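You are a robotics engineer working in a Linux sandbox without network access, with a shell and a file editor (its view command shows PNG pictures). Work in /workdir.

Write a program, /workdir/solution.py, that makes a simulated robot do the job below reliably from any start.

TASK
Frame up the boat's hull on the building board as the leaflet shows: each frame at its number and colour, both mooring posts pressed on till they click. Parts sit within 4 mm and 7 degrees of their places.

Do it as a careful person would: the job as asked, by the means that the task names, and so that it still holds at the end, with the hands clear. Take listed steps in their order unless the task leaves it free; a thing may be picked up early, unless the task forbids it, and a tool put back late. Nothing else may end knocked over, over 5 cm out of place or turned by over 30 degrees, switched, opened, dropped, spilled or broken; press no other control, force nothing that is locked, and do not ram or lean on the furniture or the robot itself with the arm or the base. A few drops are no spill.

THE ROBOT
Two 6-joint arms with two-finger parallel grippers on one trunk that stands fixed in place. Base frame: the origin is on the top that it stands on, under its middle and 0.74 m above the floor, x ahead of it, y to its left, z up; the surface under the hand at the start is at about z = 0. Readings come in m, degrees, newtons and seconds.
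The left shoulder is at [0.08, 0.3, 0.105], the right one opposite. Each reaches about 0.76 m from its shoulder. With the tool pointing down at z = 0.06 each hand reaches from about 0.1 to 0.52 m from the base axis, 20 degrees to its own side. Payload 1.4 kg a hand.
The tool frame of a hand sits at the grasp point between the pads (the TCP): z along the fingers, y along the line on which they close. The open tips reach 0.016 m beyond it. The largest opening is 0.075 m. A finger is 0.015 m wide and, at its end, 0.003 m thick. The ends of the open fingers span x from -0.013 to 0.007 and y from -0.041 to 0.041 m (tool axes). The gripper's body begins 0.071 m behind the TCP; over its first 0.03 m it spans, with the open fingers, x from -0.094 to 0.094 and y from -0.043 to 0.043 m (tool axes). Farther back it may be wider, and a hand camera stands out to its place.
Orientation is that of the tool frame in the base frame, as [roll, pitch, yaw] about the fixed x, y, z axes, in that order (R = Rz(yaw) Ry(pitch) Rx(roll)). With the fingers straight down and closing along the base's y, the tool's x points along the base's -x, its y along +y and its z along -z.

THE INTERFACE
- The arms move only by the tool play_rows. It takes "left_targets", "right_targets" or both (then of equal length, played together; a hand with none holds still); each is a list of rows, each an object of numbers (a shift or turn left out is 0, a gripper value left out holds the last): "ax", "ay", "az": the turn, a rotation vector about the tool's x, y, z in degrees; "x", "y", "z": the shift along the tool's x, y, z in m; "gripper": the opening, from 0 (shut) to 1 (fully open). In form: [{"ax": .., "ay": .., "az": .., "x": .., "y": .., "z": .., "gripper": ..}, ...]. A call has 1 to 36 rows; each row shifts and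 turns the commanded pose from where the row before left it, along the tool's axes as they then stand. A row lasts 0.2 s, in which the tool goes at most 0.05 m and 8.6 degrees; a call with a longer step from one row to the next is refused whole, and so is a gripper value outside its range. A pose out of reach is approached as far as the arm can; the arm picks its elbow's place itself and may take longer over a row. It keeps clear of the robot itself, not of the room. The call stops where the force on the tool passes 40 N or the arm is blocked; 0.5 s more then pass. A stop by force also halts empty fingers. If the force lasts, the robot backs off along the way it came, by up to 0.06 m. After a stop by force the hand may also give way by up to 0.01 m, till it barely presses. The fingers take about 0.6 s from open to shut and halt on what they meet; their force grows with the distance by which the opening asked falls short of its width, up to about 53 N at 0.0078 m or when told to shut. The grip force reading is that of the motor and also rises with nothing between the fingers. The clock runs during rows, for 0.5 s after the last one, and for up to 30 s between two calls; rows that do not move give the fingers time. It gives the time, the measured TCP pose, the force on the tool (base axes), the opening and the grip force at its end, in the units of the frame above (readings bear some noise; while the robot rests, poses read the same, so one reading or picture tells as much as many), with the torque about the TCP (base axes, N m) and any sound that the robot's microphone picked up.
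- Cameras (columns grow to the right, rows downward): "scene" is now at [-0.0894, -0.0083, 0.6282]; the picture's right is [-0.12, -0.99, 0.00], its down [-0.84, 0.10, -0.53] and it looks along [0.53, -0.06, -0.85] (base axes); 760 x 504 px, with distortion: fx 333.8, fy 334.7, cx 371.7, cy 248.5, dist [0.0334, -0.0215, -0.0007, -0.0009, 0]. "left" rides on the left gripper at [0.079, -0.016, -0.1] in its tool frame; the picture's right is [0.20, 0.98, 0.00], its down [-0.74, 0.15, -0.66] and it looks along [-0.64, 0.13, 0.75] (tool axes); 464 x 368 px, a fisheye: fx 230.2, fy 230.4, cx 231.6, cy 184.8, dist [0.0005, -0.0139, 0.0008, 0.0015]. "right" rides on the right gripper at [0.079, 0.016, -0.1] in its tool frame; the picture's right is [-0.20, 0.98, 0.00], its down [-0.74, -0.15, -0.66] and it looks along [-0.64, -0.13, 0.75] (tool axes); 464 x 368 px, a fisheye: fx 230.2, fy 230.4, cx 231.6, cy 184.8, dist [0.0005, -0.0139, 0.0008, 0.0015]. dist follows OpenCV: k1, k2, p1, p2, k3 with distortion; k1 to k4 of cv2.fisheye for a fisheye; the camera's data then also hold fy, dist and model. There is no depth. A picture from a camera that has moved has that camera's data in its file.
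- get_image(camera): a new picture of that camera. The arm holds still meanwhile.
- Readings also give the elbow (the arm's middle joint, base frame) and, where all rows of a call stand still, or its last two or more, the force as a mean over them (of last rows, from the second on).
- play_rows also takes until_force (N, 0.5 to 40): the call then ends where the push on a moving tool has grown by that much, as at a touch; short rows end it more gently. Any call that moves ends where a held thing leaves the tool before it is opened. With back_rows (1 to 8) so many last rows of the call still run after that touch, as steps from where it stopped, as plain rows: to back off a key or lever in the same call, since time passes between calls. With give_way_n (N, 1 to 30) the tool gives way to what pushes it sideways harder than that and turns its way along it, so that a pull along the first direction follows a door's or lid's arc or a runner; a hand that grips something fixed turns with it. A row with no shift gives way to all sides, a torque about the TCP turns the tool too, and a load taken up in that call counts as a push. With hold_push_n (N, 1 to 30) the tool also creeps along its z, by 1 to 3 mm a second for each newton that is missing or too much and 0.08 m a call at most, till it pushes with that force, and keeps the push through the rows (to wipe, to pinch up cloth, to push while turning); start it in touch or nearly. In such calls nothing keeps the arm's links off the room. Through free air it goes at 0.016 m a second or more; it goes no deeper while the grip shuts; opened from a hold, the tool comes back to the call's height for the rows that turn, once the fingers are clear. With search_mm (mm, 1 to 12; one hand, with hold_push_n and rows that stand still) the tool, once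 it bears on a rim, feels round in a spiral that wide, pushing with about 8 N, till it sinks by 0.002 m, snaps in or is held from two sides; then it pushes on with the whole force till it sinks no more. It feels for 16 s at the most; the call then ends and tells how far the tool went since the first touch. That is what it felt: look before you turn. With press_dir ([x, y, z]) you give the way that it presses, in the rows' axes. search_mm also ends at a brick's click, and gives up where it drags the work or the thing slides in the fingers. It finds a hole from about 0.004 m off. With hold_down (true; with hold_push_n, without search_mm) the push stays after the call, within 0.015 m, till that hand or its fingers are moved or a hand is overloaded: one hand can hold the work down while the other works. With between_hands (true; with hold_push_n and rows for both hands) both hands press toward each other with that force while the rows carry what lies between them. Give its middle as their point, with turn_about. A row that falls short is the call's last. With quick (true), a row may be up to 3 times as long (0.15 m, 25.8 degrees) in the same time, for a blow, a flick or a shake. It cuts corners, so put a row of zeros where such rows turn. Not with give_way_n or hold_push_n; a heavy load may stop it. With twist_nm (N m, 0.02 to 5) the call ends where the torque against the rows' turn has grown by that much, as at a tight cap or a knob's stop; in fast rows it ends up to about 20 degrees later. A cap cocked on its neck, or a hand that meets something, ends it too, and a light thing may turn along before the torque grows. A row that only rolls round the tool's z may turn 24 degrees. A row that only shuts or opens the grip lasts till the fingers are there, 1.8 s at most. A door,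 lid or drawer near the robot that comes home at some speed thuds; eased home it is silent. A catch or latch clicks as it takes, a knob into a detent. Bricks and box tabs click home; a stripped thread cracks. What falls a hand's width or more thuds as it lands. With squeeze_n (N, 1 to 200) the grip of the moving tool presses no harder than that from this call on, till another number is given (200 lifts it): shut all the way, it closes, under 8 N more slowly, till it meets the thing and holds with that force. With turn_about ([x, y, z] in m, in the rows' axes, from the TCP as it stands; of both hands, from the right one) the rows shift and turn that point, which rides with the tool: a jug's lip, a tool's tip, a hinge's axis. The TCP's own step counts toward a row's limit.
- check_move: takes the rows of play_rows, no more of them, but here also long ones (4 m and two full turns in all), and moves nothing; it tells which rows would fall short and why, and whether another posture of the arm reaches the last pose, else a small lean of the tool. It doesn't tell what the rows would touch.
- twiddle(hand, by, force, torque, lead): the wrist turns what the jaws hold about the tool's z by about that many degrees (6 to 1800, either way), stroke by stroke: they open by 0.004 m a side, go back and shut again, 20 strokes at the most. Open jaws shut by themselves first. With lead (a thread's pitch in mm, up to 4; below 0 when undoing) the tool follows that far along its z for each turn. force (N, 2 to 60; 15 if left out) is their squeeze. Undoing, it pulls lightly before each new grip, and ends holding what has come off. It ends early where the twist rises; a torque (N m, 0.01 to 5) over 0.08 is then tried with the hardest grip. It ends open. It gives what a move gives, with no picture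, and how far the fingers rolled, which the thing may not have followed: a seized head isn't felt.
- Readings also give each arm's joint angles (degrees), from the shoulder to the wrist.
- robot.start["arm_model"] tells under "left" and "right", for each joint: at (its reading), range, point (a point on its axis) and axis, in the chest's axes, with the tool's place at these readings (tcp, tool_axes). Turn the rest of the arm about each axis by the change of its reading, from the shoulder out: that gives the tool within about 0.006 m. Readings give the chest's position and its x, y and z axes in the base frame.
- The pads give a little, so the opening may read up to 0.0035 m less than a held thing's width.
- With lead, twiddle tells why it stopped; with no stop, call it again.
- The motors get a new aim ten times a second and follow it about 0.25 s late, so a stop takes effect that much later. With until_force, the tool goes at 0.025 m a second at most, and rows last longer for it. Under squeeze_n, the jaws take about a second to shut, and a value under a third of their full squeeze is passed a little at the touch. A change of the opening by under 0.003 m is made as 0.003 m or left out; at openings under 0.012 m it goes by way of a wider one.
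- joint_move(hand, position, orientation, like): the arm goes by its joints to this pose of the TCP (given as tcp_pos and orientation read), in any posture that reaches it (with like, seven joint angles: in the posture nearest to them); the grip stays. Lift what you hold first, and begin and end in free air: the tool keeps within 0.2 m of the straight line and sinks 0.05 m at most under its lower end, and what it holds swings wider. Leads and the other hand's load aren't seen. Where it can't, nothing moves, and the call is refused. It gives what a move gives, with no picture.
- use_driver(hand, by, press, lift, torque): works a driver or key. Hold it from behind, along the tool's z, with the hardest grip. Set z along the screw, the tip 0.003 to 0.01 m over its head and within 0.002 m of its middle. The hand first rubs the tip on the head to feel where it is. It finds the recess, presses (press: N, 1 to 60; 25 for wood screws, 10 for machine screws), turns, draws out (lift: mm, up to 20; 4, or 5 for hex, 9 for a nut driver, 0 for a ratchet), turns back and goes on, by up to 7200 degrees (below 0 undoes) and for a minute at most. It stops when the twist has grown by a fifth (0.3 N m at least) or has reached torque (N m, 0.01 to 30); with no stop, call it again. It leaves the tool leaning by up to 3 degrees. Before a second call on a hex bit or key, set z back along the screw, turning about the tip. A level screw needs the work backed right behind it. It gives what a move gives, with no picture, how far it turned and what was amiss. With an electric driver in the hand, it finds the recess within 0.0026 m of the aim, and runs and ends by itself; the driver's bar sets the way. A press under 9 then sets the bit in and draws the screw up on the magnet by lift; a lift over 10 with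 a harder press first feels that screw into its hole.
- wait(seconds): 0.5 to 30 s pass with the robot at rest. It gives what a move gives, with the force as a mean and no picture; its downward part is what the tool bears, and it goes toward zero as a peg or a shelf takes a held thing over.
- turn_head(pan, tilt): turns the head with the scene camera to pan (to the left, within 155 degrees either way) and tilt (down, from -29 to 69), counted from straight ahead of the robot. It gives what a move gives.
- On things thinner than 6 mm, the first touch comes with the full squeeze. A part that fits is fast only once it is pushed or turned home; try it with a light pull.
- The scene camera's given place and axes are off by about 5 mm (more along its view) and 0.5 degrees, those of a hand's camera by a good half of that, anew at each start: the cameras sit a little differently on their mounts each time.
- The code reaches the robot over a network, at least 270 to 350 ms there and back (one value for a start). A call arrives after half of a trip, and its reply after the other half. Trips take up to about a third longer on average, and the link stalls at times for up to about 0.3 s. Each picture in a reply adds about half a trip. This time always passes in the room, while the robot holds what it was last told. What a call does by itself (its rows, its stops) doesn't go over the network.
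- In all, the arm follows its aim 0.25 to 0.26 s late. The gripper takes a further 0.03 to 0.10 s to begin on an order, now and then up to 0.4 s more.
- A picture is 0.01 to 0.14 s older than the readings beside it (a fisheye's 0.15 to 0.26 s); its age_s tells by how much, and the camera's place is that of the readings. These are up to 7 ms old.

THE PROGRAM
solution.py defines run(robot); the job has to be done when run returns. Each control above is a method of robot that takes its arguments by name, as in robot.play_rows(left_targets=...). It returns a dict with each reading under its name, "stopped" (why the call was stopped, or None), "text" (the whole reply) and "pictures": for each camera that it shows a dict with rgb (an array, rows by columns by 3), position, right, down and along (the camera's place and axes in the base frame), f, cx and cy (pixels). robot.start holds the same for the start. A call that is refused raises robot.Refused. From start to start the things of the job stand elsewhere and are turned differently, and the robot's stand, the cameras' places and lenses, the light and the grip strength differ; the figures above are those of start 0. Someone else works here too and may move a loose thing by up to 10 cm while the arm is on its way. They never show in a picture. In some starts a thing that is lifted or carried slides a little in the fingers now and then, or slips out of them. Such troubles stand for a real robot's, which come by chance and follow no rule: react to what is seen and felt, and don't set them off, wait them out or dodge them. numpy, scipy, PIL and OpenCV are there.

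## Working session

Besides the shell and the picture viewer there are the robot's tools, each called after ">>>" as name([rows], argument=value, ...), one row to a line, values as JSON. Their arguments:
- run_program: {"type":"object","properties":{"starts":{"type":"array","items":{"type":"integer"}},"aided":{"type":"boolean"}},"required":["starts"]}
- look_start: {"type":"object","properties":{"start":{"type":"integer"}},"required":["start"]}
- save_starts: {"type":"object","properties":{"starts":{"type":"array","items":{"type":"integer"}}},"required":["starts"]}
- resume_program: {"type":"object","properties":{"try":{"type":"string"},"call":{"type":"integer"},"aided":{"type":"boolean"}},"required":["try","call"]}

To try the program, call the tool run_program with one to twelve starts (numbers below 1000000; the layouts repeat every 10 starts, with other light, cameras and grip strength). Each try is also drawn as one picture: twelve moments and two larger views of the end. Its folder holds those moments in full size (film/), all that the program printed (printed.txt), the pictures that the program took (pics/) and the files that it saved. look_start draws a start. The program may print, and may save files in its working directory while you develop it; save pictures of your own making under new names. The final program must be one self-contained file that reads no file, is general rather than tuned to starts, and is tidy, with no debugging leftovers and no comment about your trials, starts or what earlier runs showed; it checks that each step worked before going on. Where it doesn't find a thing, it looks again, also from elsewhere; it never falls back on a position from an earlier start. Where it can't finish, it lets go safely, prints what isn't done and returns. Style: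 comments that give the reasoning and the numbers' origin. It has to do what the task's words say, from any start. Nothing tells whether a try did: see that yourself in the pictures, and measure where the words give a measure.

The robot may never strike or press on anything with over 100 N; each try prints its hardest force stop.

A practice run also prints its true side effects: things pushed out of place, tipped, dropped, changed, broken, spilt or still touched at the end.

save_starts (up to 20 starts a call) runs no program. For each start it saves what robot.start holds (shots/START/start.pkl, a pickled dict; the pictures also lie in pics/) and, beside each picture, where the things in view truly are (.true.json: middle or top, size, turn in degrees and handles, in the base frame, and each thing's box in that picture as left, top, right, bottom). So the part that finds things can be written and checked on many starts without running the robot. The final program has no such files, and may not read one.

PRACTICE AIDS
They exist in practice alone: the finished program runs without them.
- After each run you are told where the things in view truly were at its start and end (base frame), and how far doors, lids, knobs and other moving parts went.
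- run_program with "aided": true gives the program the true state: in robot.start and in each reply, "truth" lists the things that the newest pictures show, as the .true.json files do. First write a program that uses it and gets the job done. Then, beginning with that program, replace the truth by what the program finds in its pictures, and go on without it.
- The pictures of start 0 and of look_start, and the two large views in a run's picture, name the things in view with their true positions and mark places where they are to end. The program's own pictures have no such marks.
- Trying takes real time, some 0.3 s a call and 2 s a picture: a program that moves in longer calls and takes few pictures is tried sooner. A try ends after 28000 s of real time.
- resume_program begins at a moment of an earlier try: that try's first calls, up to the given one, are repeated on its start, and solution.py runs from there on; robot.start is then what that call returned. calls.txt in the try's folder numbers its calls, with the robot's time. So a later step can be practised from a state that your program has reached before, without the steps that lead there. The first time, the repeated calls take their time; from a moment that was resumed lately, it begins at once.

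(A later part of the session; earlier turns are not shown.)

```bash
cd /workdir && cat src/c_vision.py src/d_parts.py
```

```text
# ---------------------------------------------------------------- seeing
# Every thing is a small 3D model.  Its pose is found by laying the model's edges
# on the picture's edges, which is good to a fraction of a pixel.

class Node:
    """A frame whose pose (in its parent, or the room) is known only roughly."""

    def __init__(self, local, doubt=None, parent=None, shape=None):
        self.parent, self.shape = parent, shape
        self.expect(local, doubt)

    def expect(self, local, doubt=None):
        """`doubt` is a covariance, or the six standard deviations of a step."""
        self.local, self.prior = local.copy(), local.copy()
        if doubt is not None:
            self.doubt = np.diag(np.square(doubt)) if np.ndim(doubt) == 1 else doubt

    def surprise(self):
        step = step_of(inv(self.prior) @ self.local)
        return step @ np.linalg.solve(self.doubt, step)

    def world(self):
        return self.local if self.parent is None else self.parent.world() @ self.local

    def chain(self):
        return [self] + ([] if self.parent is None else self.parent.chain())


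class View:
    """A picture with its lens, taken from the frame `node` (x right, y down, z along)."""

    def __init__(self, picture, node):
        self.node = node
        self.rgb = np.asarray(picture["rgb"], np.float32)
        self.focal = np.array([picture["f"], picture.get("fy", picture["f"])], float)
        self.centre = np.array([picture["cx"], picture["cy"]], float)
        self.dist = np.array(picture.get("dist", np.zeros(5)), float)
        self.fisheye = picture.get("model") == "fisheye"
        self.smooth = cv2.GaussianBlur(self.rgb, (0, 0), 0.6)
        self.size = np.array(self.rgb.shape[1::-1])

    def lens(self, points):
        """Pixels of points given in the camera's frame."""
        k = self.dist
        if self.fisheye:
            radius = np.hypot(points[..., 0], points[..., 1]) + 1e-9
            angle = np.arctan2(radius, points[..., 2])
            s = np.minimum(angle, 1.6) ** 2
            scale = angle * (1 + s * (k[0] + s * (k[1] + s * (k[2] + s * k[3])))) / radius
            return points[..., :2] * scale[..., None] * self.focal + self.centre
        depth = np.maximum(points[..., 2], 1e-3)
        x, y = points[..., 0] / depth, points[..., 1] / depth
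        s = np.minimum(x * x + y * y, 2.5)
        scale = 1 + s * (k[0] + s * (k[1] + s * k[4]))
        flat = np.stack([x * scale + 2 * k[2] * x * y + k[3] * (s + 2 * x * x),
                         y * scale + 2 * k[3] * x * y + k[2] * (s + 2 * y * y)], -1)
        return flat * self.focal + self.centre

    def project(self, points):
        return self.lens(apply(inv(self.node.world()), points))

    def rays(self, pixels):
        """Unit directions in the room of the given pixels (the lens undone by iteration)."""
        wanted = (np.asarray(pixels, float) - self.centre) / self.focal
        flat = wanted.copy()
        for _ in range(5):
            radius = np.linalg.norm(flat, axis=-1, keepdims=True) + 1e-9
            angle = radius if self.fisheye else np.arctan(radius)
            local = np.concatenate([flat * np.sin(angle) / radius, np.cos(angle)], -1)
            flat += wanted - (self.lens(local) - self.centre) / self.focal
        return local @ self.node.world()[:3, :3].T

    def on_level(self, pixels, height):
        rays, eye = self.rays(pixels), self.node.world()[:3, 3]
        return eye + rays * ((height - eye[2]) / np.minimum(rays[..., 2:], -1e-3))

    def inside(self, pixels, rim=4):
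        good = ((pixels > rim) & (pixels < self.size - 1 - rim)).all(-1)
        if self.fisheye:  # the image circle ends at 60 degrees
            good &= np.linalg.norm((pixels - self.centre) / self.focal, axis=-1) < 1.04 - rim / 230
        return good

    def sample(self, pixels, image=None):
        grid = pixels.astype(np.float32)
        return cv2.remap(self.smooth if image is None else image, grid[..., 0], grid[..., 1],
                         cv2.INTER_CUBIC, borderMode=cv2.BORDER_REPLICATE)


def cast(eye, rays, bodies):
    """What each ray meets first: its distance, the paint and the solid's identity."""
    depth = np.where(rays[:, 2] < 0, (eye[2] + 0.5) / np.maximum(-rays[:, 2], 1e-6), 1e6)
    paint = np.full(len(rays), TABLE)
    owner = np.zeros(len(rays), np.int64)
    for body in bodies:
        back = inv(body.world())
        start, way = apply(back, eye), rays @ back[:3, :3].T
        way = np.where(np.abs(way) < 1e-9, 1e-9, way)
        near, far = body.shape.bounds(start, way)
        some = np.nonzero((near < far) & (far > 0) & (near < depth))[0]
        if not len(some):
            continue
        for index, solid in enumerate(body.shape.solids):
            hit = solid.hit(start, way[some])
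            first = hit < depth[some]
            depth[some[first]] = hit[first]
            paint[some[first]] = solid.paint_at(start + way[some[first]] * hit[first, None])
            owner[some[first]] = id(body) + index
    return depth, paint, owner


def colour_match(one, other, paint_one, paint_other):
    """How well (0 to 1) the colours on an edge's two sides suit the paints expected there.

    Ratios of colours do not depend on the camera's cast, and hue ratios not on shade."""
    seen = np.log(one + 10) - np.log(other + 10)
    wanted = (PAINT_LOG[paint_one] - PAINT_LOG[paint_other])[:, None]
    seen_light, wanted_light = seen.mean(-1), wanted.mean(-1)
    seen_hue, wanted_hue = seen - seen_light[..., None], wanted - wanted_light[..., None]
    size = np.linalg.norm(wanted_hue, axis=-1)
    shade = np.abs(seen_light - wanted_light)  # shaded faces also look warmer
    hue_error = np.linalg.norm(seen_hue - wanted_hue, axis=-1) / (0.12 + 0.5 * size + 0.15 * shade)
    light_error = shade / np.where(size > 0, 0.65 + 0.1 * np.abs(wanted_light), 1.0)
    return np.exp(-0.5 * (hue_error ** 2 + light_error ** 2))


class Edges:
    """The model edges that one view should show, and the picture's edges near each."""

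    def __init__(self, view, targets, bodies, reach, spacing=3.0):
        self.view, self.targets = view, targets
        eye = view.node.world()[:3, 3]
        columns = [self.outline(index, body, eye, spacing) for index, body in enumerate(targets)]
        which, local, place, pixel, normal, owner, outer = map(np.concatenate, zip(*columns))
        distance = np.linalg.norm(place - eye, axis=1)
        keep = np.nonzero(cast(eye, unit(place - eye), bodies)[0] > distance - 0.2)[0]
        beside = [cast(eye, view.rays(pixel[keep] + side * 1.8 * normal[keep]), bodies) for side in (1, -1)]
        own = [hit[2] == owner[keep] for hit in beside]
        # An edge counts where its solid shows beside it and nothing nearer crowds it.
        crowded = [~mine & (hit[0] < distance[keep] - 12) for mine, hit in zip(own, beside)]
        good = np.where(outer[keep], own[0] != own[1], own[0] & own[1]) & ~crowded[0] & ~crowded[1]
        keep = keep[good]
        self.which, self.local = which[keep], local[keep]
        self.pixel, self.normal = pixel[keep], normal[keep]
        self.paints = [hit[1][good] for hit in beside]
        self.search(reach)

    def outline(self, index, body, eye, spacing):
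        shape, frame, view = body.shape, body.world(), self.view
        sight = apply(inv(frame), eye) - shape.points
        front = (shape.faces * sight[:, None]).sum(-1) > 0
        outer = front[:, 0] != front[:, 1]
        some = np.nonzero(outer | (front[:, 0] & shape.sharp))[0]
        place = apply(frame, shape.points[some])
        pixel = view.project(place)
        along = view.project(apply(frame, shape.points[some] + shape.along[some] * 0.1)) - pixel
        # Thin the points out to about one for every few pixels of edge.
        covered = np.cumsum(np.minimum(np.linalg.norm(along, axis=1) * 10 * shape.pitch[some] / spacing, 1))
        good = view.inside(pixel) & (np.diff(np.floor(covered), prepend=0) > 0)
        some, along = some[good], unit(along[good])
        probe = place[good] + shape.faces[some].sum(1) @ frame[:3, :3].T * 0.03
        return (np.full(len(some), index), shape.points[some], probe, pixel[good],
                along[:, ::-1] * [1, -1], id(body) + shape.solid[some], outer[some])

    def search(self, reach):
        """Rate every edge that the picture has within `reach` pixels across each model edge."""
        self.offsets = np.arange(-reach - 2, reach + 2.01, 0.5)
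        self.place = self.quality = np.zeros((len(self.pixel), 1))
        if not len(self.pixel) or not reach:
            return
        line = self.pixel[:, None] + self.offsets[:, None] * self.normal[:, None]
        along = self.normal[:, None, ::-1] * [1, -1]
        colour = np.maximum(sum(self.view.sample(line + k * along) for k in (-1, 0, 1)) / 3, 0)
        slope = np.linalg.norm(colour[:, 2:] - colour[:, :-2], axis=-1)
        before, middle, after = slope[:, 2:-4], slope[:, 3:-3], slope[:, 4:-2]
        peak = (middle >= before) & (middle > after) & self.view.inside(line[:, 4:-4], 3)
        fine = 0.25 * (after - before) / np.maximum(2 * middle - before - after, 1e-6)
        match = colour_match(colour[:, 8:], colour[:, :-8], *self.paints)
        contrast = middle / (np.linalg.norm(colour[:, 4:-4], axis=-1) * 0.05 + 3)
        quality = peak * match * contrast ** 2 / (1 + contrast ** 2)
        quality[self.paints[0] == self.paints[1]] *= 0.6  # grain and shade look like such edges
        best = np.argsort(-quality, axis=1)[:, :2 + int(reach) // 2]
        self.place = np.take_along_axis(self.offsets[4:-4] + np.clip(fine, -0.3, 0.3), best, 1)
        self.quality = np.take_along_axis(quality, best, 1)

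    def linearise(self, free):
        """How far each model edge has moved across itself, and its slope by each free step."""
        place = np.zeros_like(self.local)
        for index, body in enumerate(self.targets):
            place[self.which == index] = apply(body.world(), self.local[self.which == index])
        pixel = self.view.project(place)
        slope = np.stack([((self.view.project(place + 0.01 * axis) - pixel) * self.normal).sum(1) * 100
                          for axis in np.eye(3)], 1)
        jacobian = np.zeros((len(place), 6 * len(free)))
        for k, node in enumerate(free):
            sign = np.array([node in body.chain() for body in self.targets], float)
            sign = sign[self.which] - (node in self.view.node.chain())
            frame = node.world()
            twist = np.cross(place - frame[:3, 3], slope) * DEG
            jacobian[:, 6 * k:6 * k + 6] = np.hstack([slope @ frame[:3, :3], twist @ frame[:3, :3]]) * sign[:, None]
        return ((pixel - self.pixel) * self.normal).sum(1), jacobian

    def agreement(self, moved, width):
        return self.quality * np.exp(-0.5 * ((self.place - moved[..., None]) / width) ** 2)


EDGE_NOISE = 1.2  # px; more than a single point's scatter, since neighbours err alike


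def settle(sets, free, widths):
    """Gauss-Newton steps with each point drawn to the edges near it; returns the information."""
    stiffness = block_diag(*[np.linalg.inv(node.doubt) for node in free])
    for width in widths:
        information = stiffness.copy()
        pull = -stiffness @ np.concatenate([step_of(inv(node.prior) @ node.local) for node in free])
        for edges in sets:
            moved, jacobian = edges.linearise(free)
            share = edges.agreement(moved, width)
            share *= edges.quality.clip(0, 0.5) * 2 / (share.sum(1, keepdims=True) + 0.08)
            scaled = jacobian / max(EDGE_NOISE, width) ** 2
            information += scaled.T @ (jacobian * share.sum(1)[:, None])
            pull += scaled.T @ (share * (edges.place - moved[:, None])).sum(1)
        for node, step in zip(free, np.linalg.solve(information, pull).reshape(-1, 6)):
            node.local = node.local @ pose(*step)
    return information


def merit(sets, free, width=1.0):
    """The edges' agreement with the picture, less the price of leaving the expected poses."""
    total = sum(edges.agreement(edges.linearise([])[0], width).max(1).sum() for edges in sets)
    return total - sum(node.surprise() for node in free)


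def fit(views, targets, bodies, free, reach=None, tries=3):
    """Move the `free` nodes till the `targets` lie on the pictures; `bodies` may hide them."""
    root = block_diag(*[np.linalg.cholesky(node.doubt) for node in free])
    if reach is None:  # as far as the doubts let most of the edges stray
        strays = np.vstack([Edges(view, targets, bodies, 0, 8.0).linearise(free)[1] @ root for view in views])
        reach = int(np.clip(2.5 * np.percentile([0, *np.linalg.norm(strays, axis=1)], 85), 5, 32))
    sets = [Edges(view, targets, bodies, reach, 4.0) for view in views]
    # Draw poses from the doubts and start from the best, lest a wrong edge catch the model.
    draws = np.random.default_rng(0).normal(size=(1500, len(root))) * np.linspace(0, 1.5, 1500)[:, None]
    score = -0.5 * (draws ** 2).sum(1)
    draws = draws @ root.T
    for edges in sets:
        table = np.stack([edges.agreement(np.full(len(edges.pixel), at), 1 + reach / 8).max(1)
                          for at in edges.offsets], 1)
        column = (edges.linearise(free)[1] @ draws.T - edges.offsets[0]) * 2 + 0.5
        score += np.take_along_axis(table, column.astype(int).clip(0, table.shape[1] - 1), 1).sum(0)
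    start, results = [node.local for node in free], []
    for index in [0, *np.argsort(-score)[:tries]]:
        for node, local, step in zip(free, start, draws[index].reshape(-1, 6)):
            node.local = local @ pose(*step)
        settle(sets, free, [1 + reach / 5, 1 + reach / 8, 2, 1.5, 1.2])
        results.append((merit(sets, free), [node.local for node in free]))
    for node, local in zip(free, max(results, key=lambda result: result[0])[1]):
        node.local = local
    if reach > 15:  # after so long a way, other edges are in sight
        return fit(views, targets, bodies, free, 10, tries)
    for near, widths in ((5, [2, 1.5, 1.2]), (3, [1.2, 0.9, 0.8, 0.8])):
        sets = [Edges(view, targets, bodies, near) for view in views]
        information = settle(sets, free, widths)
    return Fit(sets, free, information)


class Fit:
    """The outcome of a fit: how well each target is borne out, and how sure each pose is."""

    def __init__(self, sets, free, information):
        self.sets, self.free = sets, free
        self.covariance = np.linalg.inv(information)
        self.which = np.concatenate([edges.which for edges in sets])
        self.agreed = np.concatenate([edges.agreement(edges.linearise([])[0], 1.0).max(1) for edges in sets])
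        self.telling = np.concatenate([edges.paints[0] != edges.paints[1] for edges in sets])

    def support(self, *bodies):
        """Share of the bodies' edges between two paints that the picture shows, and their number."""
        mine = np.isin(self.which, [self.sets[0].targets.index(body) for body in bodies]) & self.telling
        return float((self.agreed[mine] > 0.15).sum() / max(mine.sum(), 1)), int(mine.sum())

    def spread(self, node):
        k = 6 * self.free.index(node)
        return self.covariance[k:k + 6, k:k + 6]


# ---------------------------------------------------------------- the kit
# All sizes were measured by fitting these outlines to close pictures of the parts.
# In the boat's frame x points to the bow, y away from the robot and z up.

COLOURS = ["red", "yellow", "green", "blue", "pink", "orange", "purple", "black"]  # frames 1 to 8
BEAMS = [78, 94, 106, 114, 110, 100, 86, 66]
FULLNESS = [2.55, 3.0, 3.5, 3.75, 3.45, 3.0, 2.23, 1.93]  # exponents of their superellipses
STATIONS = np.arange(-140.0, 141.0, 40.0)
BOARD_TOP, KEEL_TOP, SHEER, PEG_X, NOTCH_Y = 16.0, 40.0, 66.0, 168.0, 24.0
RACK_PITCH = 46.0


def board_shape():
    solids = [box((-220, 220), (-60, 60), (0, BOARD_TOP), "white"),
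              box((-203.7, -190.7), (-15, 15), (BOARD_TOP, 58), "wood"),
              box((181, 195.6), (-15, 15), (BOARD_TOP, 25), "red")]
    for x, colour in zip(STATIONS, COLOURS):
        solids += [box((x - 8, x + 8), (-40.8, -28.7), (15, BOARD_TOP + 0.1), colour),
                   box((x - 8, x + 8), (-60.1, -59), (2.5, 13.5), colour)]
    return Shape(solids + [box(xs, (side * 3.7, side * 16.8), (BOARD_TOP, 38), "wood")
                           for xs in ((-176, -156), (148, 168)) for side in (1, -1)])


def keel_shape():
    def tab(x):
        return [(x - 9, SHEER), (x - 9, 70), (x + 9, 70), (x + 9, SHEER)]

    outline = [(-190, 0), (-190, SHEER), *tab(-PEG_X), (-152, SHEER), (-152, KEEL_TOP)]
    for x in STATIONS:
        outline += [(x - 3.5, KEEL_TOP), (x - 2.3, 38), (x - 2.3, 20), (x + 2.3, 20), (x + 2.3, 38), (x + 3.5, KEEL_TOP)]
    outline += [(152, KEEL_TOP), (152, SHEER), *tab(PEG_X), (207, SHEER), (203, 48.5), (194.2, 28), (180, 10), (180, 0)]
    return Shape([Solid(outline, 1, -3, 3, "ply", "char")] + [rod(x, 2.75, 70, 81, "wood") for x in (-PEG_X, PEG_X)])


def stand_shape():
    solids = [box((-130, 130), (-90, 19.5), (0, 8), "wood")]
    for end in (1, -1):
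        solids.append(box((end * 115, end * 127.6), (-89.9, -23), (8, 18), "wood"))
        solids += [box((end * 112, end * 127.6), (side * 3.7, side * 13.4), (8, 21.6), "wood") for side in (1, -1)]
    return Shape(solids)


def frame_shape(index):
    """A frame lies across the boat, so its outline is in y and z."""
    power, half_beam = 2 / FULLNESS[index], BEAMS[index] / 2
    half = [(3.3, 14), (3.3, 0)] + [(half_beam * np.sin(angle) ** power, 60 - 60 * np.cos(angle) ** power)
                                    for angle in np.array([8, 20, 35, 50, 65, 78]) * DEG] + [(half_beam, 60)]
    if 0 < index < 7:
        half += [(NOTCH_Y + 4.9, 60), (NOTCH_Y + 4.9, 50), (NOTCH_Y - 4.9, 50), (NOTCH_Y - 4.9, 60)]
    return Shape([Solid(mirrored(half, 0), 0, -2, 2, "ply", "char"), box((-2.1, 2.1), (-11, 11), (47, 60.1), COLOURS[index])])


def rack_shape():
    """The origin is under the first slot; the others follow along x."""
    rails = [box((k * RACK_PITCH + side * 2.5, k * RACK_PITCH + side * 8.3), (-30, 30), (10, 20.5), "wood")
             for k in range(4) for side in (1, -1)]
    return Shape([box((-16, 154), (-45, 45), (0, 10), "wood")] + rails)


def bed_shape(paint):
    height = 24 if paint == "lead" else 26
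    solids = [Solid(mirrored([(3.5, 10), (3.5, 0), (18, 0), (18, height)], 0), 0, -16.5, 16.5, paint)]
    if paint == "copper":
        solids += [box((-16.5, 16.5), (side * 11.3, side * 18), (height, 32), paint) for side in (1, -1)]
    if paint == "navy":
        solids += [box((side * 12, side * 16.5), (-18, 18), (height, 31), paint) for side in (1, -1)]
    return Shape(solids)


def deck_shape(end):
    """The foredeck (end 1) or afterdeck (-1), with the origin under its slot."""
    half = ([(-72.5, 45), (-42, 39), (-15, 30.5), (12, 19.7), (30, 10.6), (43, 1.6)] if end > 0 else
            [(72.5, 49), (30, 41.3), (6, 36.3), (-12, 29), (-22, 19.7), (-26, 10.4)])
    return Shape([Solid(mirrored(half, 1), 2, 0, 4, "deck", "char"),
                  box((-end * 31, -end * 58.6), (-13, 13), (4, 16), "cedar"),
                  box((-9.2, 9.2), (-3.3, 3.3), (3.5, 4.05), "lead")])


def stringer_shape():
    return Shape([box((-137, 137), (-4, 4), (0, 10), "cedar")])


def post_shape():
    return Shape([rod(0, 7.4, 0, 13, "brass"), rod(0, 5.5, 13, 18, "brass"), rod(0, 8.4, 18.5, 21, "brass")])
```

```bash
cd /workdir && cat src/e_kin.py src/f_find.py src/g_arm.py
```

```text
# ---------------------------------------------------------------- the arms' geometry
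# Link sizes are from robot.start["arm_model"].  The joints are pan, shoulder, elbow
# (0 when straight), wrist pitch, wrist side and roll.  All of this works on stacks of poses.

UPPER_ARM, FOREARM, WRIST = 264.0, 252.24, 74.0
SHOULDER, GRASP_POINT = np.array([20.0, 0.0, 105.0]), np.array([44.0, 0.0, 166.3])
JOINT_LOW = np.array([-148, -88, 10, -74, -88, -118.0])
JOINT_HIGH = np.array([148, 118, 161, 101.7, 88, 118.0])
DOWN = pose(ay=180)


def spin(axis, angles):
    angles = np.asarray(angles, float) * DEG
    i, j = (axis + 1) % 3, (axis + 2) % 3
    result = np.tile(np.eye(4), angles.shape + (1, 1))
    result[..., i, i] = result[..., j, j] = np.cos(angles)
    result[..., j, i], result[..., i, j] = np.sin(angles), -np.sin(angles)
    return result


def pointing(heading, pitch):
    """The tool's turn with the camera opposite `heading`, and the fingers `pitch` ahead of down."""
    return spin(2, heading) @ spin(1, -np.asarray(pitch, float)) @ DOWN


def links(joints):
    """Frames of the shoulder, elbow, wrist, wrist's side joint and tool, seen from the arm's foot."""
    q = np.moveaxis(np.asarray(joints, float), -1, 0)
    shoulder = spin(2, q[0]) @ pose(*SHOULDER) @ spin(1, q[1])
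    elbow = shoulder @ pose(z=UPPER_ARM) @ spin(1, q[2])
    wrist = elbow @ pose(z=FOREARM) @ spin(1, q[3])
    side = wrist @ pose(z=WRIST) @ DOWN @ spin(0, q[4])
    return shoulder, elbow, wrist, side, side @ spin(2, q[5]) @ DOWN @ pose(*GRASP_POINT)


def solve(tools):
    """Joints for tool poses seen from the arm's foot; the elbow is straight where they are too far."""
    centre = tools[..., :3, 3] - tools[..., :3, :3] @ GRASP_POINT
    pan = np.arctan2(centre[..., 1], centre[..., 0]) / DEG
    rest = spin(2, -pan) @ tools @ DOWN
    lean = np.arctan2(rest[..., 0, 2], rest[..., 2, 2]) + np.pi
    out = np.hypot(centre[..., 0], centre[..., 1]) - SHOULDER[0] - WRIST * np.sin(lean)
    up = centre[..., 2] - SHOULDER[2] - WRIST * np.cos(lean)
    elbow = np.arccos(np.clip((out ** 2 + up ** 2 - UPPER_ARM ** 2 - FOREARM ** 2) / (2 * UPPER_ARM * FOREARM), -1, 1))
    shoulder = np.arctan2(out, up) - np.arctan2(FOREARM * np.sin(elbow), UPPER_ARM + FOREARM * np.cos(elbow))
    return np.stack([pan * DEG, shoulder, elbow, lean - shoulder - elbow, np.arcsin(np.clip(-rest[..., 1, 2], -1, 1)),
                     np.arctan2(rest[..., 1, 0], rest[..., 1, 1])], -1) / DEG


def leeway(joints):
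    """Degrees to the nearest joint limit."""
    return np.minimum(joints - JOINT_LOW, JOINT_HIGH - joints).min(-1)


# ---------------------------------------------------------------- finding things
# With no idea where a thing is, its coloured silhouette is tried, at every turn,
# on each patch of its colour.  The edge fit then gives the exact place.

def hue_of(logs):
    return logs[..., [0, 2]] - logs[..., 1:2]


class Search:
    """A picture's colours, balanced on the green table, and the things already known in it."""

    def __init__(self, view):
        self.view, self.eye = view, view.node.world()[:3, 3]
        self.pixels = np.stack(np.meshgrid(*map(np.arange, view.size)), -1)
        self.rays = view.rays(self.pixels)
        logs = np.log(view.smooth + 10)
        table, some = PAINT_LOG[TABLE], logs[self.rays[..., 2] < -0.5][::5]
        for width in (0.12, 0.08, 0.05, 0.05):  # the commonest hue near green is the table's
            weight = np.exp(-0.5 * (((hue_of(some) - hue_of(table)) / width) ** 2).sum(-1))
            table = weight @ some / weight.sum()
        self.logs = logs - (table - PAINT_LOG[TABLE]).astype(np.float32)
        self.maps = np.stack([self.likeness(self.logs, paint) for paint in range(len(PAINTS))])
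        self.maps[:, ~view.inside(self.pixels, 1)] = 0
        self.known, self.taken = [], np.zeros(view.size[::-1], bool)

    @staticmethod
    def likeness(logs, paint):
        """0 to 1.  Shade darkens a face by up to two thirds and takes some of its colour."""
        wanted = hue_of(PAINT_LOG[paint])
        hue = np.linalg.norm(hue_of(logs) - wanted, axis=-1) / (0.1 + 0.17 * norm(wanted))
        light = logs.mean(-1) - PAINT_LOG[paint].mean()
        light /= np.where(light > 0, 0.5, 0.45 if paint == PAINT_INDEX["white"] else 0.8)
        return (1 / (1 + 0.25 * (hue ** 2 + light ** 2) ** 2)).astype(np.float32)

    def claim(self, bodies):
        self.known += bodies
        self.taken |= (cast(self.eye, self.rays.reshape(-1, 3), bodies)[2] > 0).reshape(self.taken.shape)

    def slide(self, root, bodies, reach):
        """The best score of the silhouette as it slides over the table, and the pose for it."""
        corners = self.view.project(np.vstack([apply(body.world(), body.shape.corners) for body in bodies]))
        low, high = corners.min(0), corners.max(0)
        pitch = max(1.0, np.sqrt((high - low).prod() / 1200))
        grid = np.stack(np.meshgrid(*[np.arange(a - 3 * pitch, b + 3 * pitch, pitch) for a, b in zip(low, high)]), -1)
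        rays = self.view.rays(grid.reshape(-1, 2))
        depth, paint, _ = cast(self.eye, rays, bodies)
        own = (paint != TABLE).reshape(grid.shape[:2]).astype(np.uint8)
        rim = (cv2.dilate(own, np.ones((5, 5))) > cv2.dilate(own, np.ones((2, 2)))).ravel()
        counts = np.bincount(paint)[paint]
        weight = np.where(paint != TABLE, counts ** -0.3, 0)  # small patches of another colour tell much
        weight = 0.65 * weight / max(weight.sum(), 1e-9) + 0.35 * rim / max(rim.sum(), 1)
        used = np.nonzero(weight)[0]
        steps = np.linspace(-reach, reach, 11)
        shifts = np.stack([*np.meshgrid(steps, steps), np.zeros((11, 11))], -1).reshape(-1, 3)
        middle = apply(bodies[0].world(), bodies[0].shape.corners.mean(0))
        moved = grid.reshape(-1, 2)[used] + (self.view.project(middle + shifts) - self.view.project(middle))[:, None]
        x, y = np.moveaxis(np.rint(moved).astype(int).clip(0, self.view.size - 1), -1, 0)
        scores = np.where(self.taken[y, x], 0.45, self.maps[paint[used], y, x]) @ weight[used]
        return scores.max(), shifted(root.local, shifts[scores.argmax()])

    def patches(self, paint, size, height, count):
        """Places within the arms' reach where the paint stands out from its surroundings."""
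        x, y = np.meshgrid(np.arange(-40.0, 760, 3), np.arange(-800.0, 800, 3))
        places = np.stack([x, y, np.full(x.shape, height)], -1)
        pixels = self.view.project(places)
        seen = self.view.sample(pixels, self.maps[PAINT_INDEX[paint]] * ~self.taken) * self.view.inside(pixels, 1)
        rating = cv2.GaussianBlur(seen, (0, 0), size / 12) - 0.8 * cv2.GaussianBlur(seen, (0, 0), size / 4)
        for _ in range(count):
            best = np.unravel_index(rating.argmax(), rating.shape)
            yield places[best] * [1, 1, 0]
            rating[np.hypot(x - x[best], y - y[best]) < size * 0.7] = -1

    def locate(self, root, bodies, paint, period=360, count=5):
        """Put `root`, which carries the bodies, where they show best; returns the score (0 to 1)."""
        root.local = np.eye(4)
        corners = np.vstack([apply(body.world(), body.shape.corners) for body in bodies])
        middle, extent = (corners.min(0) + corners.max(0)) / 2, np.ptp(corners, axis=0)
        size, pitch = np.sqrt(extent[:2].prod()), np.clip(2400 / extent[:2].max(), 8, 20)
        centring, results = pose(-middle[0], -middle[1]), []

        def best_of(poses, reach):
            tried = []
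            for root.local in poses:
                tried.append(self.slide(root, bodies, reach))
            return max(tried, key=lambda result: result[0])

        for place in self.patches(paint, size, middle[2], count):
            results.append(best_of([pose(*place, az=yaw) @ centring for yaw in np.arange(0, period, pitch)], size / 3))
        results = sorted(results, key=lambda result: -result[0])[:3]
        if period == 360:  # only details tell the two ends of a long thing apart
            results.append((0, results[0][1] @ inv(centring) @ pose(az=180) @ centring))
        for k, (_, rough) in enumerate(results):
            turns = [0] if period == 1 else np.linspace(-0.6, 0.6, 5) * pitch
            _, rough = best_of([rough @ inv(centring) @ pose(az=yaw) @ centring for yaw in turns], size / 10)
            root.expect(rough, on_table(4, pitch / 3))
            shown = fit([self.view], bodies, bodies + self.known, [root], reach=6).support(*bodies)[0]
            results[k] = (self.slide(root, bodies, 1)[0] * (0.5 + 0.5 * shown), root.local)
        score, found = max(results, key=lambda result: result[0])
        root.expect(found)
        return score

    def colour_at(self, points):
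        return np.median(self.view.sample(self.view.project(points)[None], self.logs)[0], 0)

    def clutter(self):
        """Masks, over the table's cells, of whatever else lies there and of the tall white cards."""
        pixels = self.view.project(CELLS)
        unknown = 1 - cv2.dilate(self.taken.astype(np.uint8), np.ones((7, 7)))
        greenish = np.linalg.norm(hue_of(self.logs) - hue_of(PAINT_LOG[TABLE]), axis=-1) < 0.17
        low = cv2.morphologyEx(~greenish * unknown, cv2.MORPH_OPEN, np.ones((3, 3)))
        white = cv2.blur(self.maps[PAINT_INDEX["white"]] * unknown, (25, 25)) > 0.45
        tall = cv2.morphologyEx(low, cv2.MORPH_OPEN, np.ones((15, 15))) * cv2.dilate(white * low, np.ones((21, 21)))
        robot = (CELLS[..., 0] < 110) | (np.hypot(CELLS[..., 0] - 60, np.abs(CELLS[..., 1]) - 320) < 110)
        low, tall = (self.view.sample(pixels, mask.astype(np.float32)) > 0.5 for mask in (low, tall))
        return low & ~robot, tall & (CELLS[..., 0] > 300)  # nearer white is the robot's own


def on_table(shift, yaw):
    """The doubt of a thing that stands flat on something level."""
    return [shift, shift, 0.05, 0.03, 0.03, yaw]


CELL = 4.0
CELLS = np.stack([*np.meshgrid(np.arange(-100, 900, CELL), np.arange(-900, 900, CELL), indexing="ij"),
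                  np.zeros((250, 450))], -1)
# ---------------------------------------------------------------- the arms
# A finger's thickness and far edge at five levels of the tool's z, measured in the
# hand cameras' pictures.  Its near face lies at x = 7.
FINGER = np.array([(16, 2.5, -4.2), (0, 4.3, -20.8), (-16, 7.3, -33.8), (-34, 14.2, -49), (-50, 19.9, -60)])
FULL_OPENING = 75.0
STIFFNESS = np.array([200, 150, 170, 80, 20, 10.0])  # N m / rad, from the joints' give under a push
PARKED = np.array([115, 0, 75, 95, 0, 0.0])       # folded, beside and behind the work
OUT_OF_SIGHT = np.array([135, 28, 42, 97, 0, 0.0])  # hides none of the table from the scene camera


def finger_shell(sign):
    """The two faces of a finger that a hand camera sees; their edges tell where the camera sits."""
    front = [(0, 16)] + [(sign * thick, z) for z, thick, _ in FINGER] + [(0, -50)]
    inner = [(6.8, 16)] + [(far, z) for z, _, far in FINGER] + [(6.8, -50)]
    return Shape([Solid(front, 0, 6.8, 7, "hand"), Solid(inner, 1, -0.1, 0.1, "hand")])


def finger_bulk(sign):
    """A little more than all that a finger and its slide can hide."""
    solids = [box((-94, 9), (-sign * 40, sign * 26), (-90, -47), "hand")]
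    levels = np.linspace(16, -50, 9)
    thick, far = (np.interp(-levels, -FINGER[:, 0], FINGER[:, k]) for k in (1, 2))
    for k in range(8):
        outline = [(7.3, levels[k] + 0.3), (far[k] - 0.5, levels[k] + 0.3), (far[k + 1] - 0.5, levels[k + 1]), (7.3, levels[k + 1])]
        solids.append(Solid(outline, 1, *sorted((-sign * 0.3, sign * thick[k + 1])), "hand"))
    return Shape(solids)


def hand_balls(sign, opening):
    """Balls (x, y, z, radius) in the tool's frame that stand for the hand in checks for room."""
    balls = []
    for z in (14.7, 10, 5, 0, -8, -16, -25, -34, -43):
        thick, far = (np.interp(-z, -FINGER[:, 0], FINGER[:, k]) for k in (1, 2))
        radius, splay = thick / 2, (16 - z) * 0.04
        balls += [(x, side * (opening / 2 + radius + splay), z, radius) for side in (1, -1)
                  for x in np.linspace(far + radius, 7 - radius, 2 if z > 3 else 3)]
    balls += [(x, y, -72, 16) for x in (-80, -55, -30, -6) for y in (-29, 0, 29)]
    balls += [(-44, 0, z, 34) for z in (-105, -140, -175)]
    return np.array(balls + [(20, -5 * sign, -114, 15), (50, -10 * sign, -108, 16), (85, -17 * sign, -107, 23)])


def camera_pose(picture):
    axes = Rotation.from_matrix(np.array([picture["right"], picture["down"], picture["along"]]).T)
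    return pose(*np.array(picture["position"]) * 1000, *axes.as_rotvec(degrees=True))


class Arm:
    """An arm's readings and command, and what the pictures have taught about its errors.

    The readings are off by a few degrees in the joints.  Those offsets, and the foot's place
    relative to the board, are learnt by a Kalman filter; `fix` is what is left over at one place."""

    def __init__(self, robot, side):
        self.robot, self.side, self.sign = robot, side, 1 if side == "left" else -1
        self.foot = pose(60, 300 * self.sign)
        self.error, self.error_doubt = np.zeros(9), np.diag(np.square([1.5, 1, 1, 2.5, 1.5, 3.5, 6, 6, 1.5]))
        self.fix, self.fresh, self.held = np.eye(4), True, None
        self.lag, self.sides, self.glides = np.zeros(6), np.ones(6), 0
        self.friction = np.array([0.05, 0.2, 0.3, 0.7, 0.65, 0.6])
        self.tool = Node(np.eye(4))
        self.palm = Node(np.eye(4), parent=self.tool)
        self.shells = [Node(np.eye(4), None, self.tool, finger_shell(sign)) for sign in (1, -1)]
        self.fingers = [Node(np.eye(4), None, self.tool, finger_bulk(sign)) for sign in (1, -1)]
        self.note(robot.start)
        self.aim = self.joints
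        self.mount = inv(self.foot @ links(self.joints)[-1]) @ camera_pose(robot.start["pictures"][side])
        self.camera = Node(self.mount, [2, 2, 3.4, 0.3, 0.3, 0.3], self.tool)

    def note(self, reply):
        self.reply = reply
        turned = Rotation.from_euler("xyz", reply[self.side + "_orientation"], degrees=True)
        reading = pose(*np.array(reply[self.side + "_tcp_pos"]) * 1000, *turned.as_rotvec(degrees=True))
        self.joints = solve(inv(self.foot) @ reading)
        self.tool.local = self.true_pose(self.joints) @ self.fix
        self.opening = reply[self.side + "_width"] * 1000
        for shell, finger, sign in zip(self.shells, self.fingers, (1, -1)):
            # The fingers splay by 2.5 degrees, so that their tips meet first.
            shell.local = finger.local = pose(0, sign * (self.opening / 2 - 0.2), 16, sign * 2.5) @ pose(z=-16)

    def true_pose(self, joints, error=None):
        error = self.error if error is None else error
        return shifted(self.foot, error[6:]) @ links(joints + error[:6])[-1]

    def joints_for(self, tools):
        return solve(inv(shifted(self.foot, self.error[6:])) @ tools @ inv(self.fix)) - self.error[:6]

    def picture(self):
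        """A view from the hand camera, with the tool expected where the readings put it."""
        picture = self.robot.get_image(camera=self.side)["pictures"][self.side]
        self.joints = solve(inv(self.foot) @ camera_pose(picture) @ inv(self.mount))
        slopes = self.slopes()
        # Play in the gears: about 0.25 degrees in the wrist, less in the large joints.
        play = np.diag(np.square([0.12, 0.12, 0.12, 0.3, 0.3, 0.3, 0.6, 0.6, 0.6]))
        doubt = slopes @ (play + self.error_doubt * self.fresh) @ slopes.T
        self.tool.expect(self.true_pose(self.joints) @ self.fix, doubt)
        return View(picture, self.camera)

    def slopes(self):
        back = inv(self.true_pose(self.joints))
        return np.stack([step_of(back @ self.true_pose(self.joints, self.error + nudge)) * 100
                         for nudge in np.eye(9) * 0.01], 1)

    def learn(self, result):
        """Take over the tool pose that a fit found."""
        if self.fresh:
            gain = self.error_doubt @ self.slopes().T @ np.linalg.inv(self.tool.doubt)
            self.error = self.error + gain @ step_of(inv(self.tool.prior) @ self.tool.local)
            self.error_doubt = self.error_doubt - gain @ (self.tool.doubt - result.spread(self.tool)) @ gain.T
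            self.error_doubt += np.diag(np.square([0.05] * 6 + [0.3] * 3))  # they change with posture
        self.fix, self.fresh = inv(self.true_pose(self.joints)) @ self.tool.local, False

    def balls(self, joints, opening, load=None):
        """Centres (in the room) and radii of the hand's and the links' balls, for a stack of joints."""
        frames = [shifted(self.foot, self.error[6:]) @ frame for frame in links(joints + self.error[:6])]
        hand = hand_balls(self.sign, opening)
        if load is not None:
            hand = np.vstack([hand, np.insert(load, 3, 2, 1)])
        centres = [np.einsum("nij,kj->nki", frames[4][:, :3, :3], hand[:, :3]) + frames[4][:, None, :3, 3]]
        for one, other, count in ((3, 2, 2), (2, 1, 5), (1, 0, 5)):
            share = np.arange(count)[:, None] / count
            centres.append(frames[one][:, None, :3, 3] * (1 - share) + frames[other][:, None, :3, 3] * share)
        return np.concatenate(centres, 1), np.concatenate([hand[:, 3], np.full(12, 40.0)])

    def play(self, aims, opening=None, **options):
        """Take the command through these joints, one in each row; False if the call was stopped."""
        rows = [dict(zip(("x", "y", "z", "ax", "ay", "az"), map(float, step * [1e-3, 1e-3, 1e-3, 1, 1, 1])))
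                for step in self.steps([self.aim, *aims])]
        if opening is not None:
            rows[0]["gripper"] = float(np.clip(opening / FULL_OPENING, 0, 1))
        self.aim = aims[-1]
        for first in range(0, len(rows), 36):
            self.note(self.robot.play_rows(**{self.side + "_targets": rows[first:first + 36]}, **options))
            if self.reply["stopped"] or "out of reach" in self.reply["text"]:
                self.aim = self.joints  # the robot then counts on from where it is
                return False
        return True

    @staticmethod
    def steps(joints):
        tools = links(np.array(joints))[-1]
        return [step_of(inv(one) @ other) for one, other in zip(tools, tools[1:])]

    def paced(self, path, pace, rest=0):
        """Aims along a path of joints, at most `pace` mm apart, and `rest` more at its end."""
        corners = np.array([self.aim, *path])
        fine = np.vstack([np.linspace(one, other, 8, endpoint=False) for one, other in zip(corners, corners[1:])]
                         + [corners[-1:]])
        effort = [max(norm(step[:3]) / pace, norm(step[3:]) / min(pace / 2, 7.5)) for step in self.steps(fine)]
        effort = np.cumsum([0] + effort) + np.arange(len(fine)) * 1e-9
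        marks = np.linspace(0, effort[-1], int(np.ceil(effort[-1])) + 1)[1:]
        return [*np.stack([np.interp(marks, effort, joint) for joint in fine.T], 1)] + [corners[-1]] * rest

    def aim_for(self, tools):
        return self.joints_for(tools) + self.lag

    def line(self, goal, pace, rest=0):
        """Aims along the straight line to a true pose."""
        start = self.true_pose(self.aim - self.lag) @ self.fix
        step = step_of(inv(start) @ goal)
        shares = np.linspace(0, 1, 2 + int(norm(step[:3]) / 15))[1:]
        return self.paced(self.aim_for(np.array([start @ pose(*step * share) for share in shares])), pace, rest)

    def glide(self, goal):
        """Come down to a true pose so that it can be hit again.

        The joints stick, so small corrections do nothing or too much.  Each joint is
        therefore backed off past its friction and eased in from the side that the way
        on down keeps it on.  It then trails its aim by much the same `lag` every time."""
        joints = self.joints_for(goal)
        back = self.joints_for(pose(z=10) @ goal) - joints
        if not self.glides:
            self.sides = np.where(back < -0.01, -1, 1)
            self.lag = -self.sides * self.friction
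        back = self.sides * np.maximum(np.abs(back), [0, 1, 1, 2.4, 2.6, 2.6])
        x, y = links(np.array([joints, joints + back]))[-1][:, :2, 3].T
        back[0] = -np.diff(np.arctan2(y, x))[0] / DEG  # the pan hardly sticks; it undoes the swing
        aim = joints + self.lag
        if not self.play(self.paced([aim + back], 12, 2) + [aim + back * share for share in (0.7, 0.45, 0.25, 0.1, 0, 0)]):
            return False
        self.glides += 1
        log("       lag", self.sides * (self.joints - aim), step_of(links(self.joints)[-1])[:3] - step_of(links(joints)[-1])[:3])
        self.lag = self.lag + (aim - self.joints - self.lag) * (0.85 if self.glides == 1 else 0.6)
        self.friction += (-self.sides * self.lag - self.friction) * 0.15
        return True

    def springs(self, point):
        """For a force at a point of the load: the change of aim for each newton, and the give in mm."""
        local = apply(inv(self.true_pose(self.joints)), point)
        lever = np.array([apply(self.true_pose(self.joints + nudge), local) - point for nudge in np.eye(6) * 0.01]) * 100
        change = lever / STIFFNESS[:, None] / 1000 / DEG ** 2
        return change, lever.T @ change

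    def grip(self, opening):
        self.play([self.aim] * 2, opening)


class Room:
    """All that the arms must keep clear of."""

    def __init__(self):
        self.bodies, self.gaps = [], None

    def set_clutter(self, masks):
        self.gaps = [cv2.distanceTransform((~mask).astype(np.uint8), cv2.DIST_L2, 5) * CELL - CELL / 2 for mask in masks]

    def distance(self, points, limits, without=()):
        """How far the points are from everything, as far as their limits."""
        x, y, z = points.T
        result = np.minimum(limits, np.hypot(x, y) - 45)  # the camera's mast
        if self.gaps:
            def gap(kind, ahead):
                cells = np.rint((np.stack([ahead, y]) - CELLS[0, 0, :2, None]) / CELL).astype(int)
                return self.gaps[kind][cells[0].clip(0, len(CELLS) - 1), cells[1].clip(0, CELLS.shape[1] - 1)]

            # The low things on the table are at most 50 mm high; the cards lean back by about 30 degrees.
            result = np.minimum(result, np.hypot(gap(0, x), (z - 50).clip(0)))
            result = np.minimum(result, np.hypot(gap(1, x - 0.5 * z), (z - 260).clip(0)))
        for body in self.bodies:
            if body not in without:
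                result = body.shape.distance(apply(inv(body.world()), points), result)
        return result

    def clearance(self, arm, joints, opening, load=None, without=(), floor=0.0, enough=30.0):
        """The least gap between the arm and anything else, for each of a stack of joints."""
        centres, radii = arm.balls(joints, opening, load)
        limits = np.minimum(radii + enough, centres[..., 2] - floor)
        limits[:, -12:] = radii[-12:] + enough
        for y in (300, -300):  # the other arm's foot, and the hand against its own
            column = np.linalg.norm(centres - np.clip(centres, [60, y, 0], [60, y, 130 if y * arm.sign > 0 else 400]), axis=-1)
            count = len(radii) - (5 if y * arm.sign > 0 else 0)
            limits[:, :count] = np.minimum(limits, column - 70)[:, :count]
        upper_arm = np.linalg.norm(centres[:, :-12, None] - centres[:, None, -5:], axis=-1).min(-1) - 50
        limits[:, :-12] = np.minimum(limits[:, :-12], upper_arm)
        gaps = self.distance(centres.reshape(-1, 3), limits.ravel(), without).reshape(limits.shape)
        return (gaps - radii).min(1)
```

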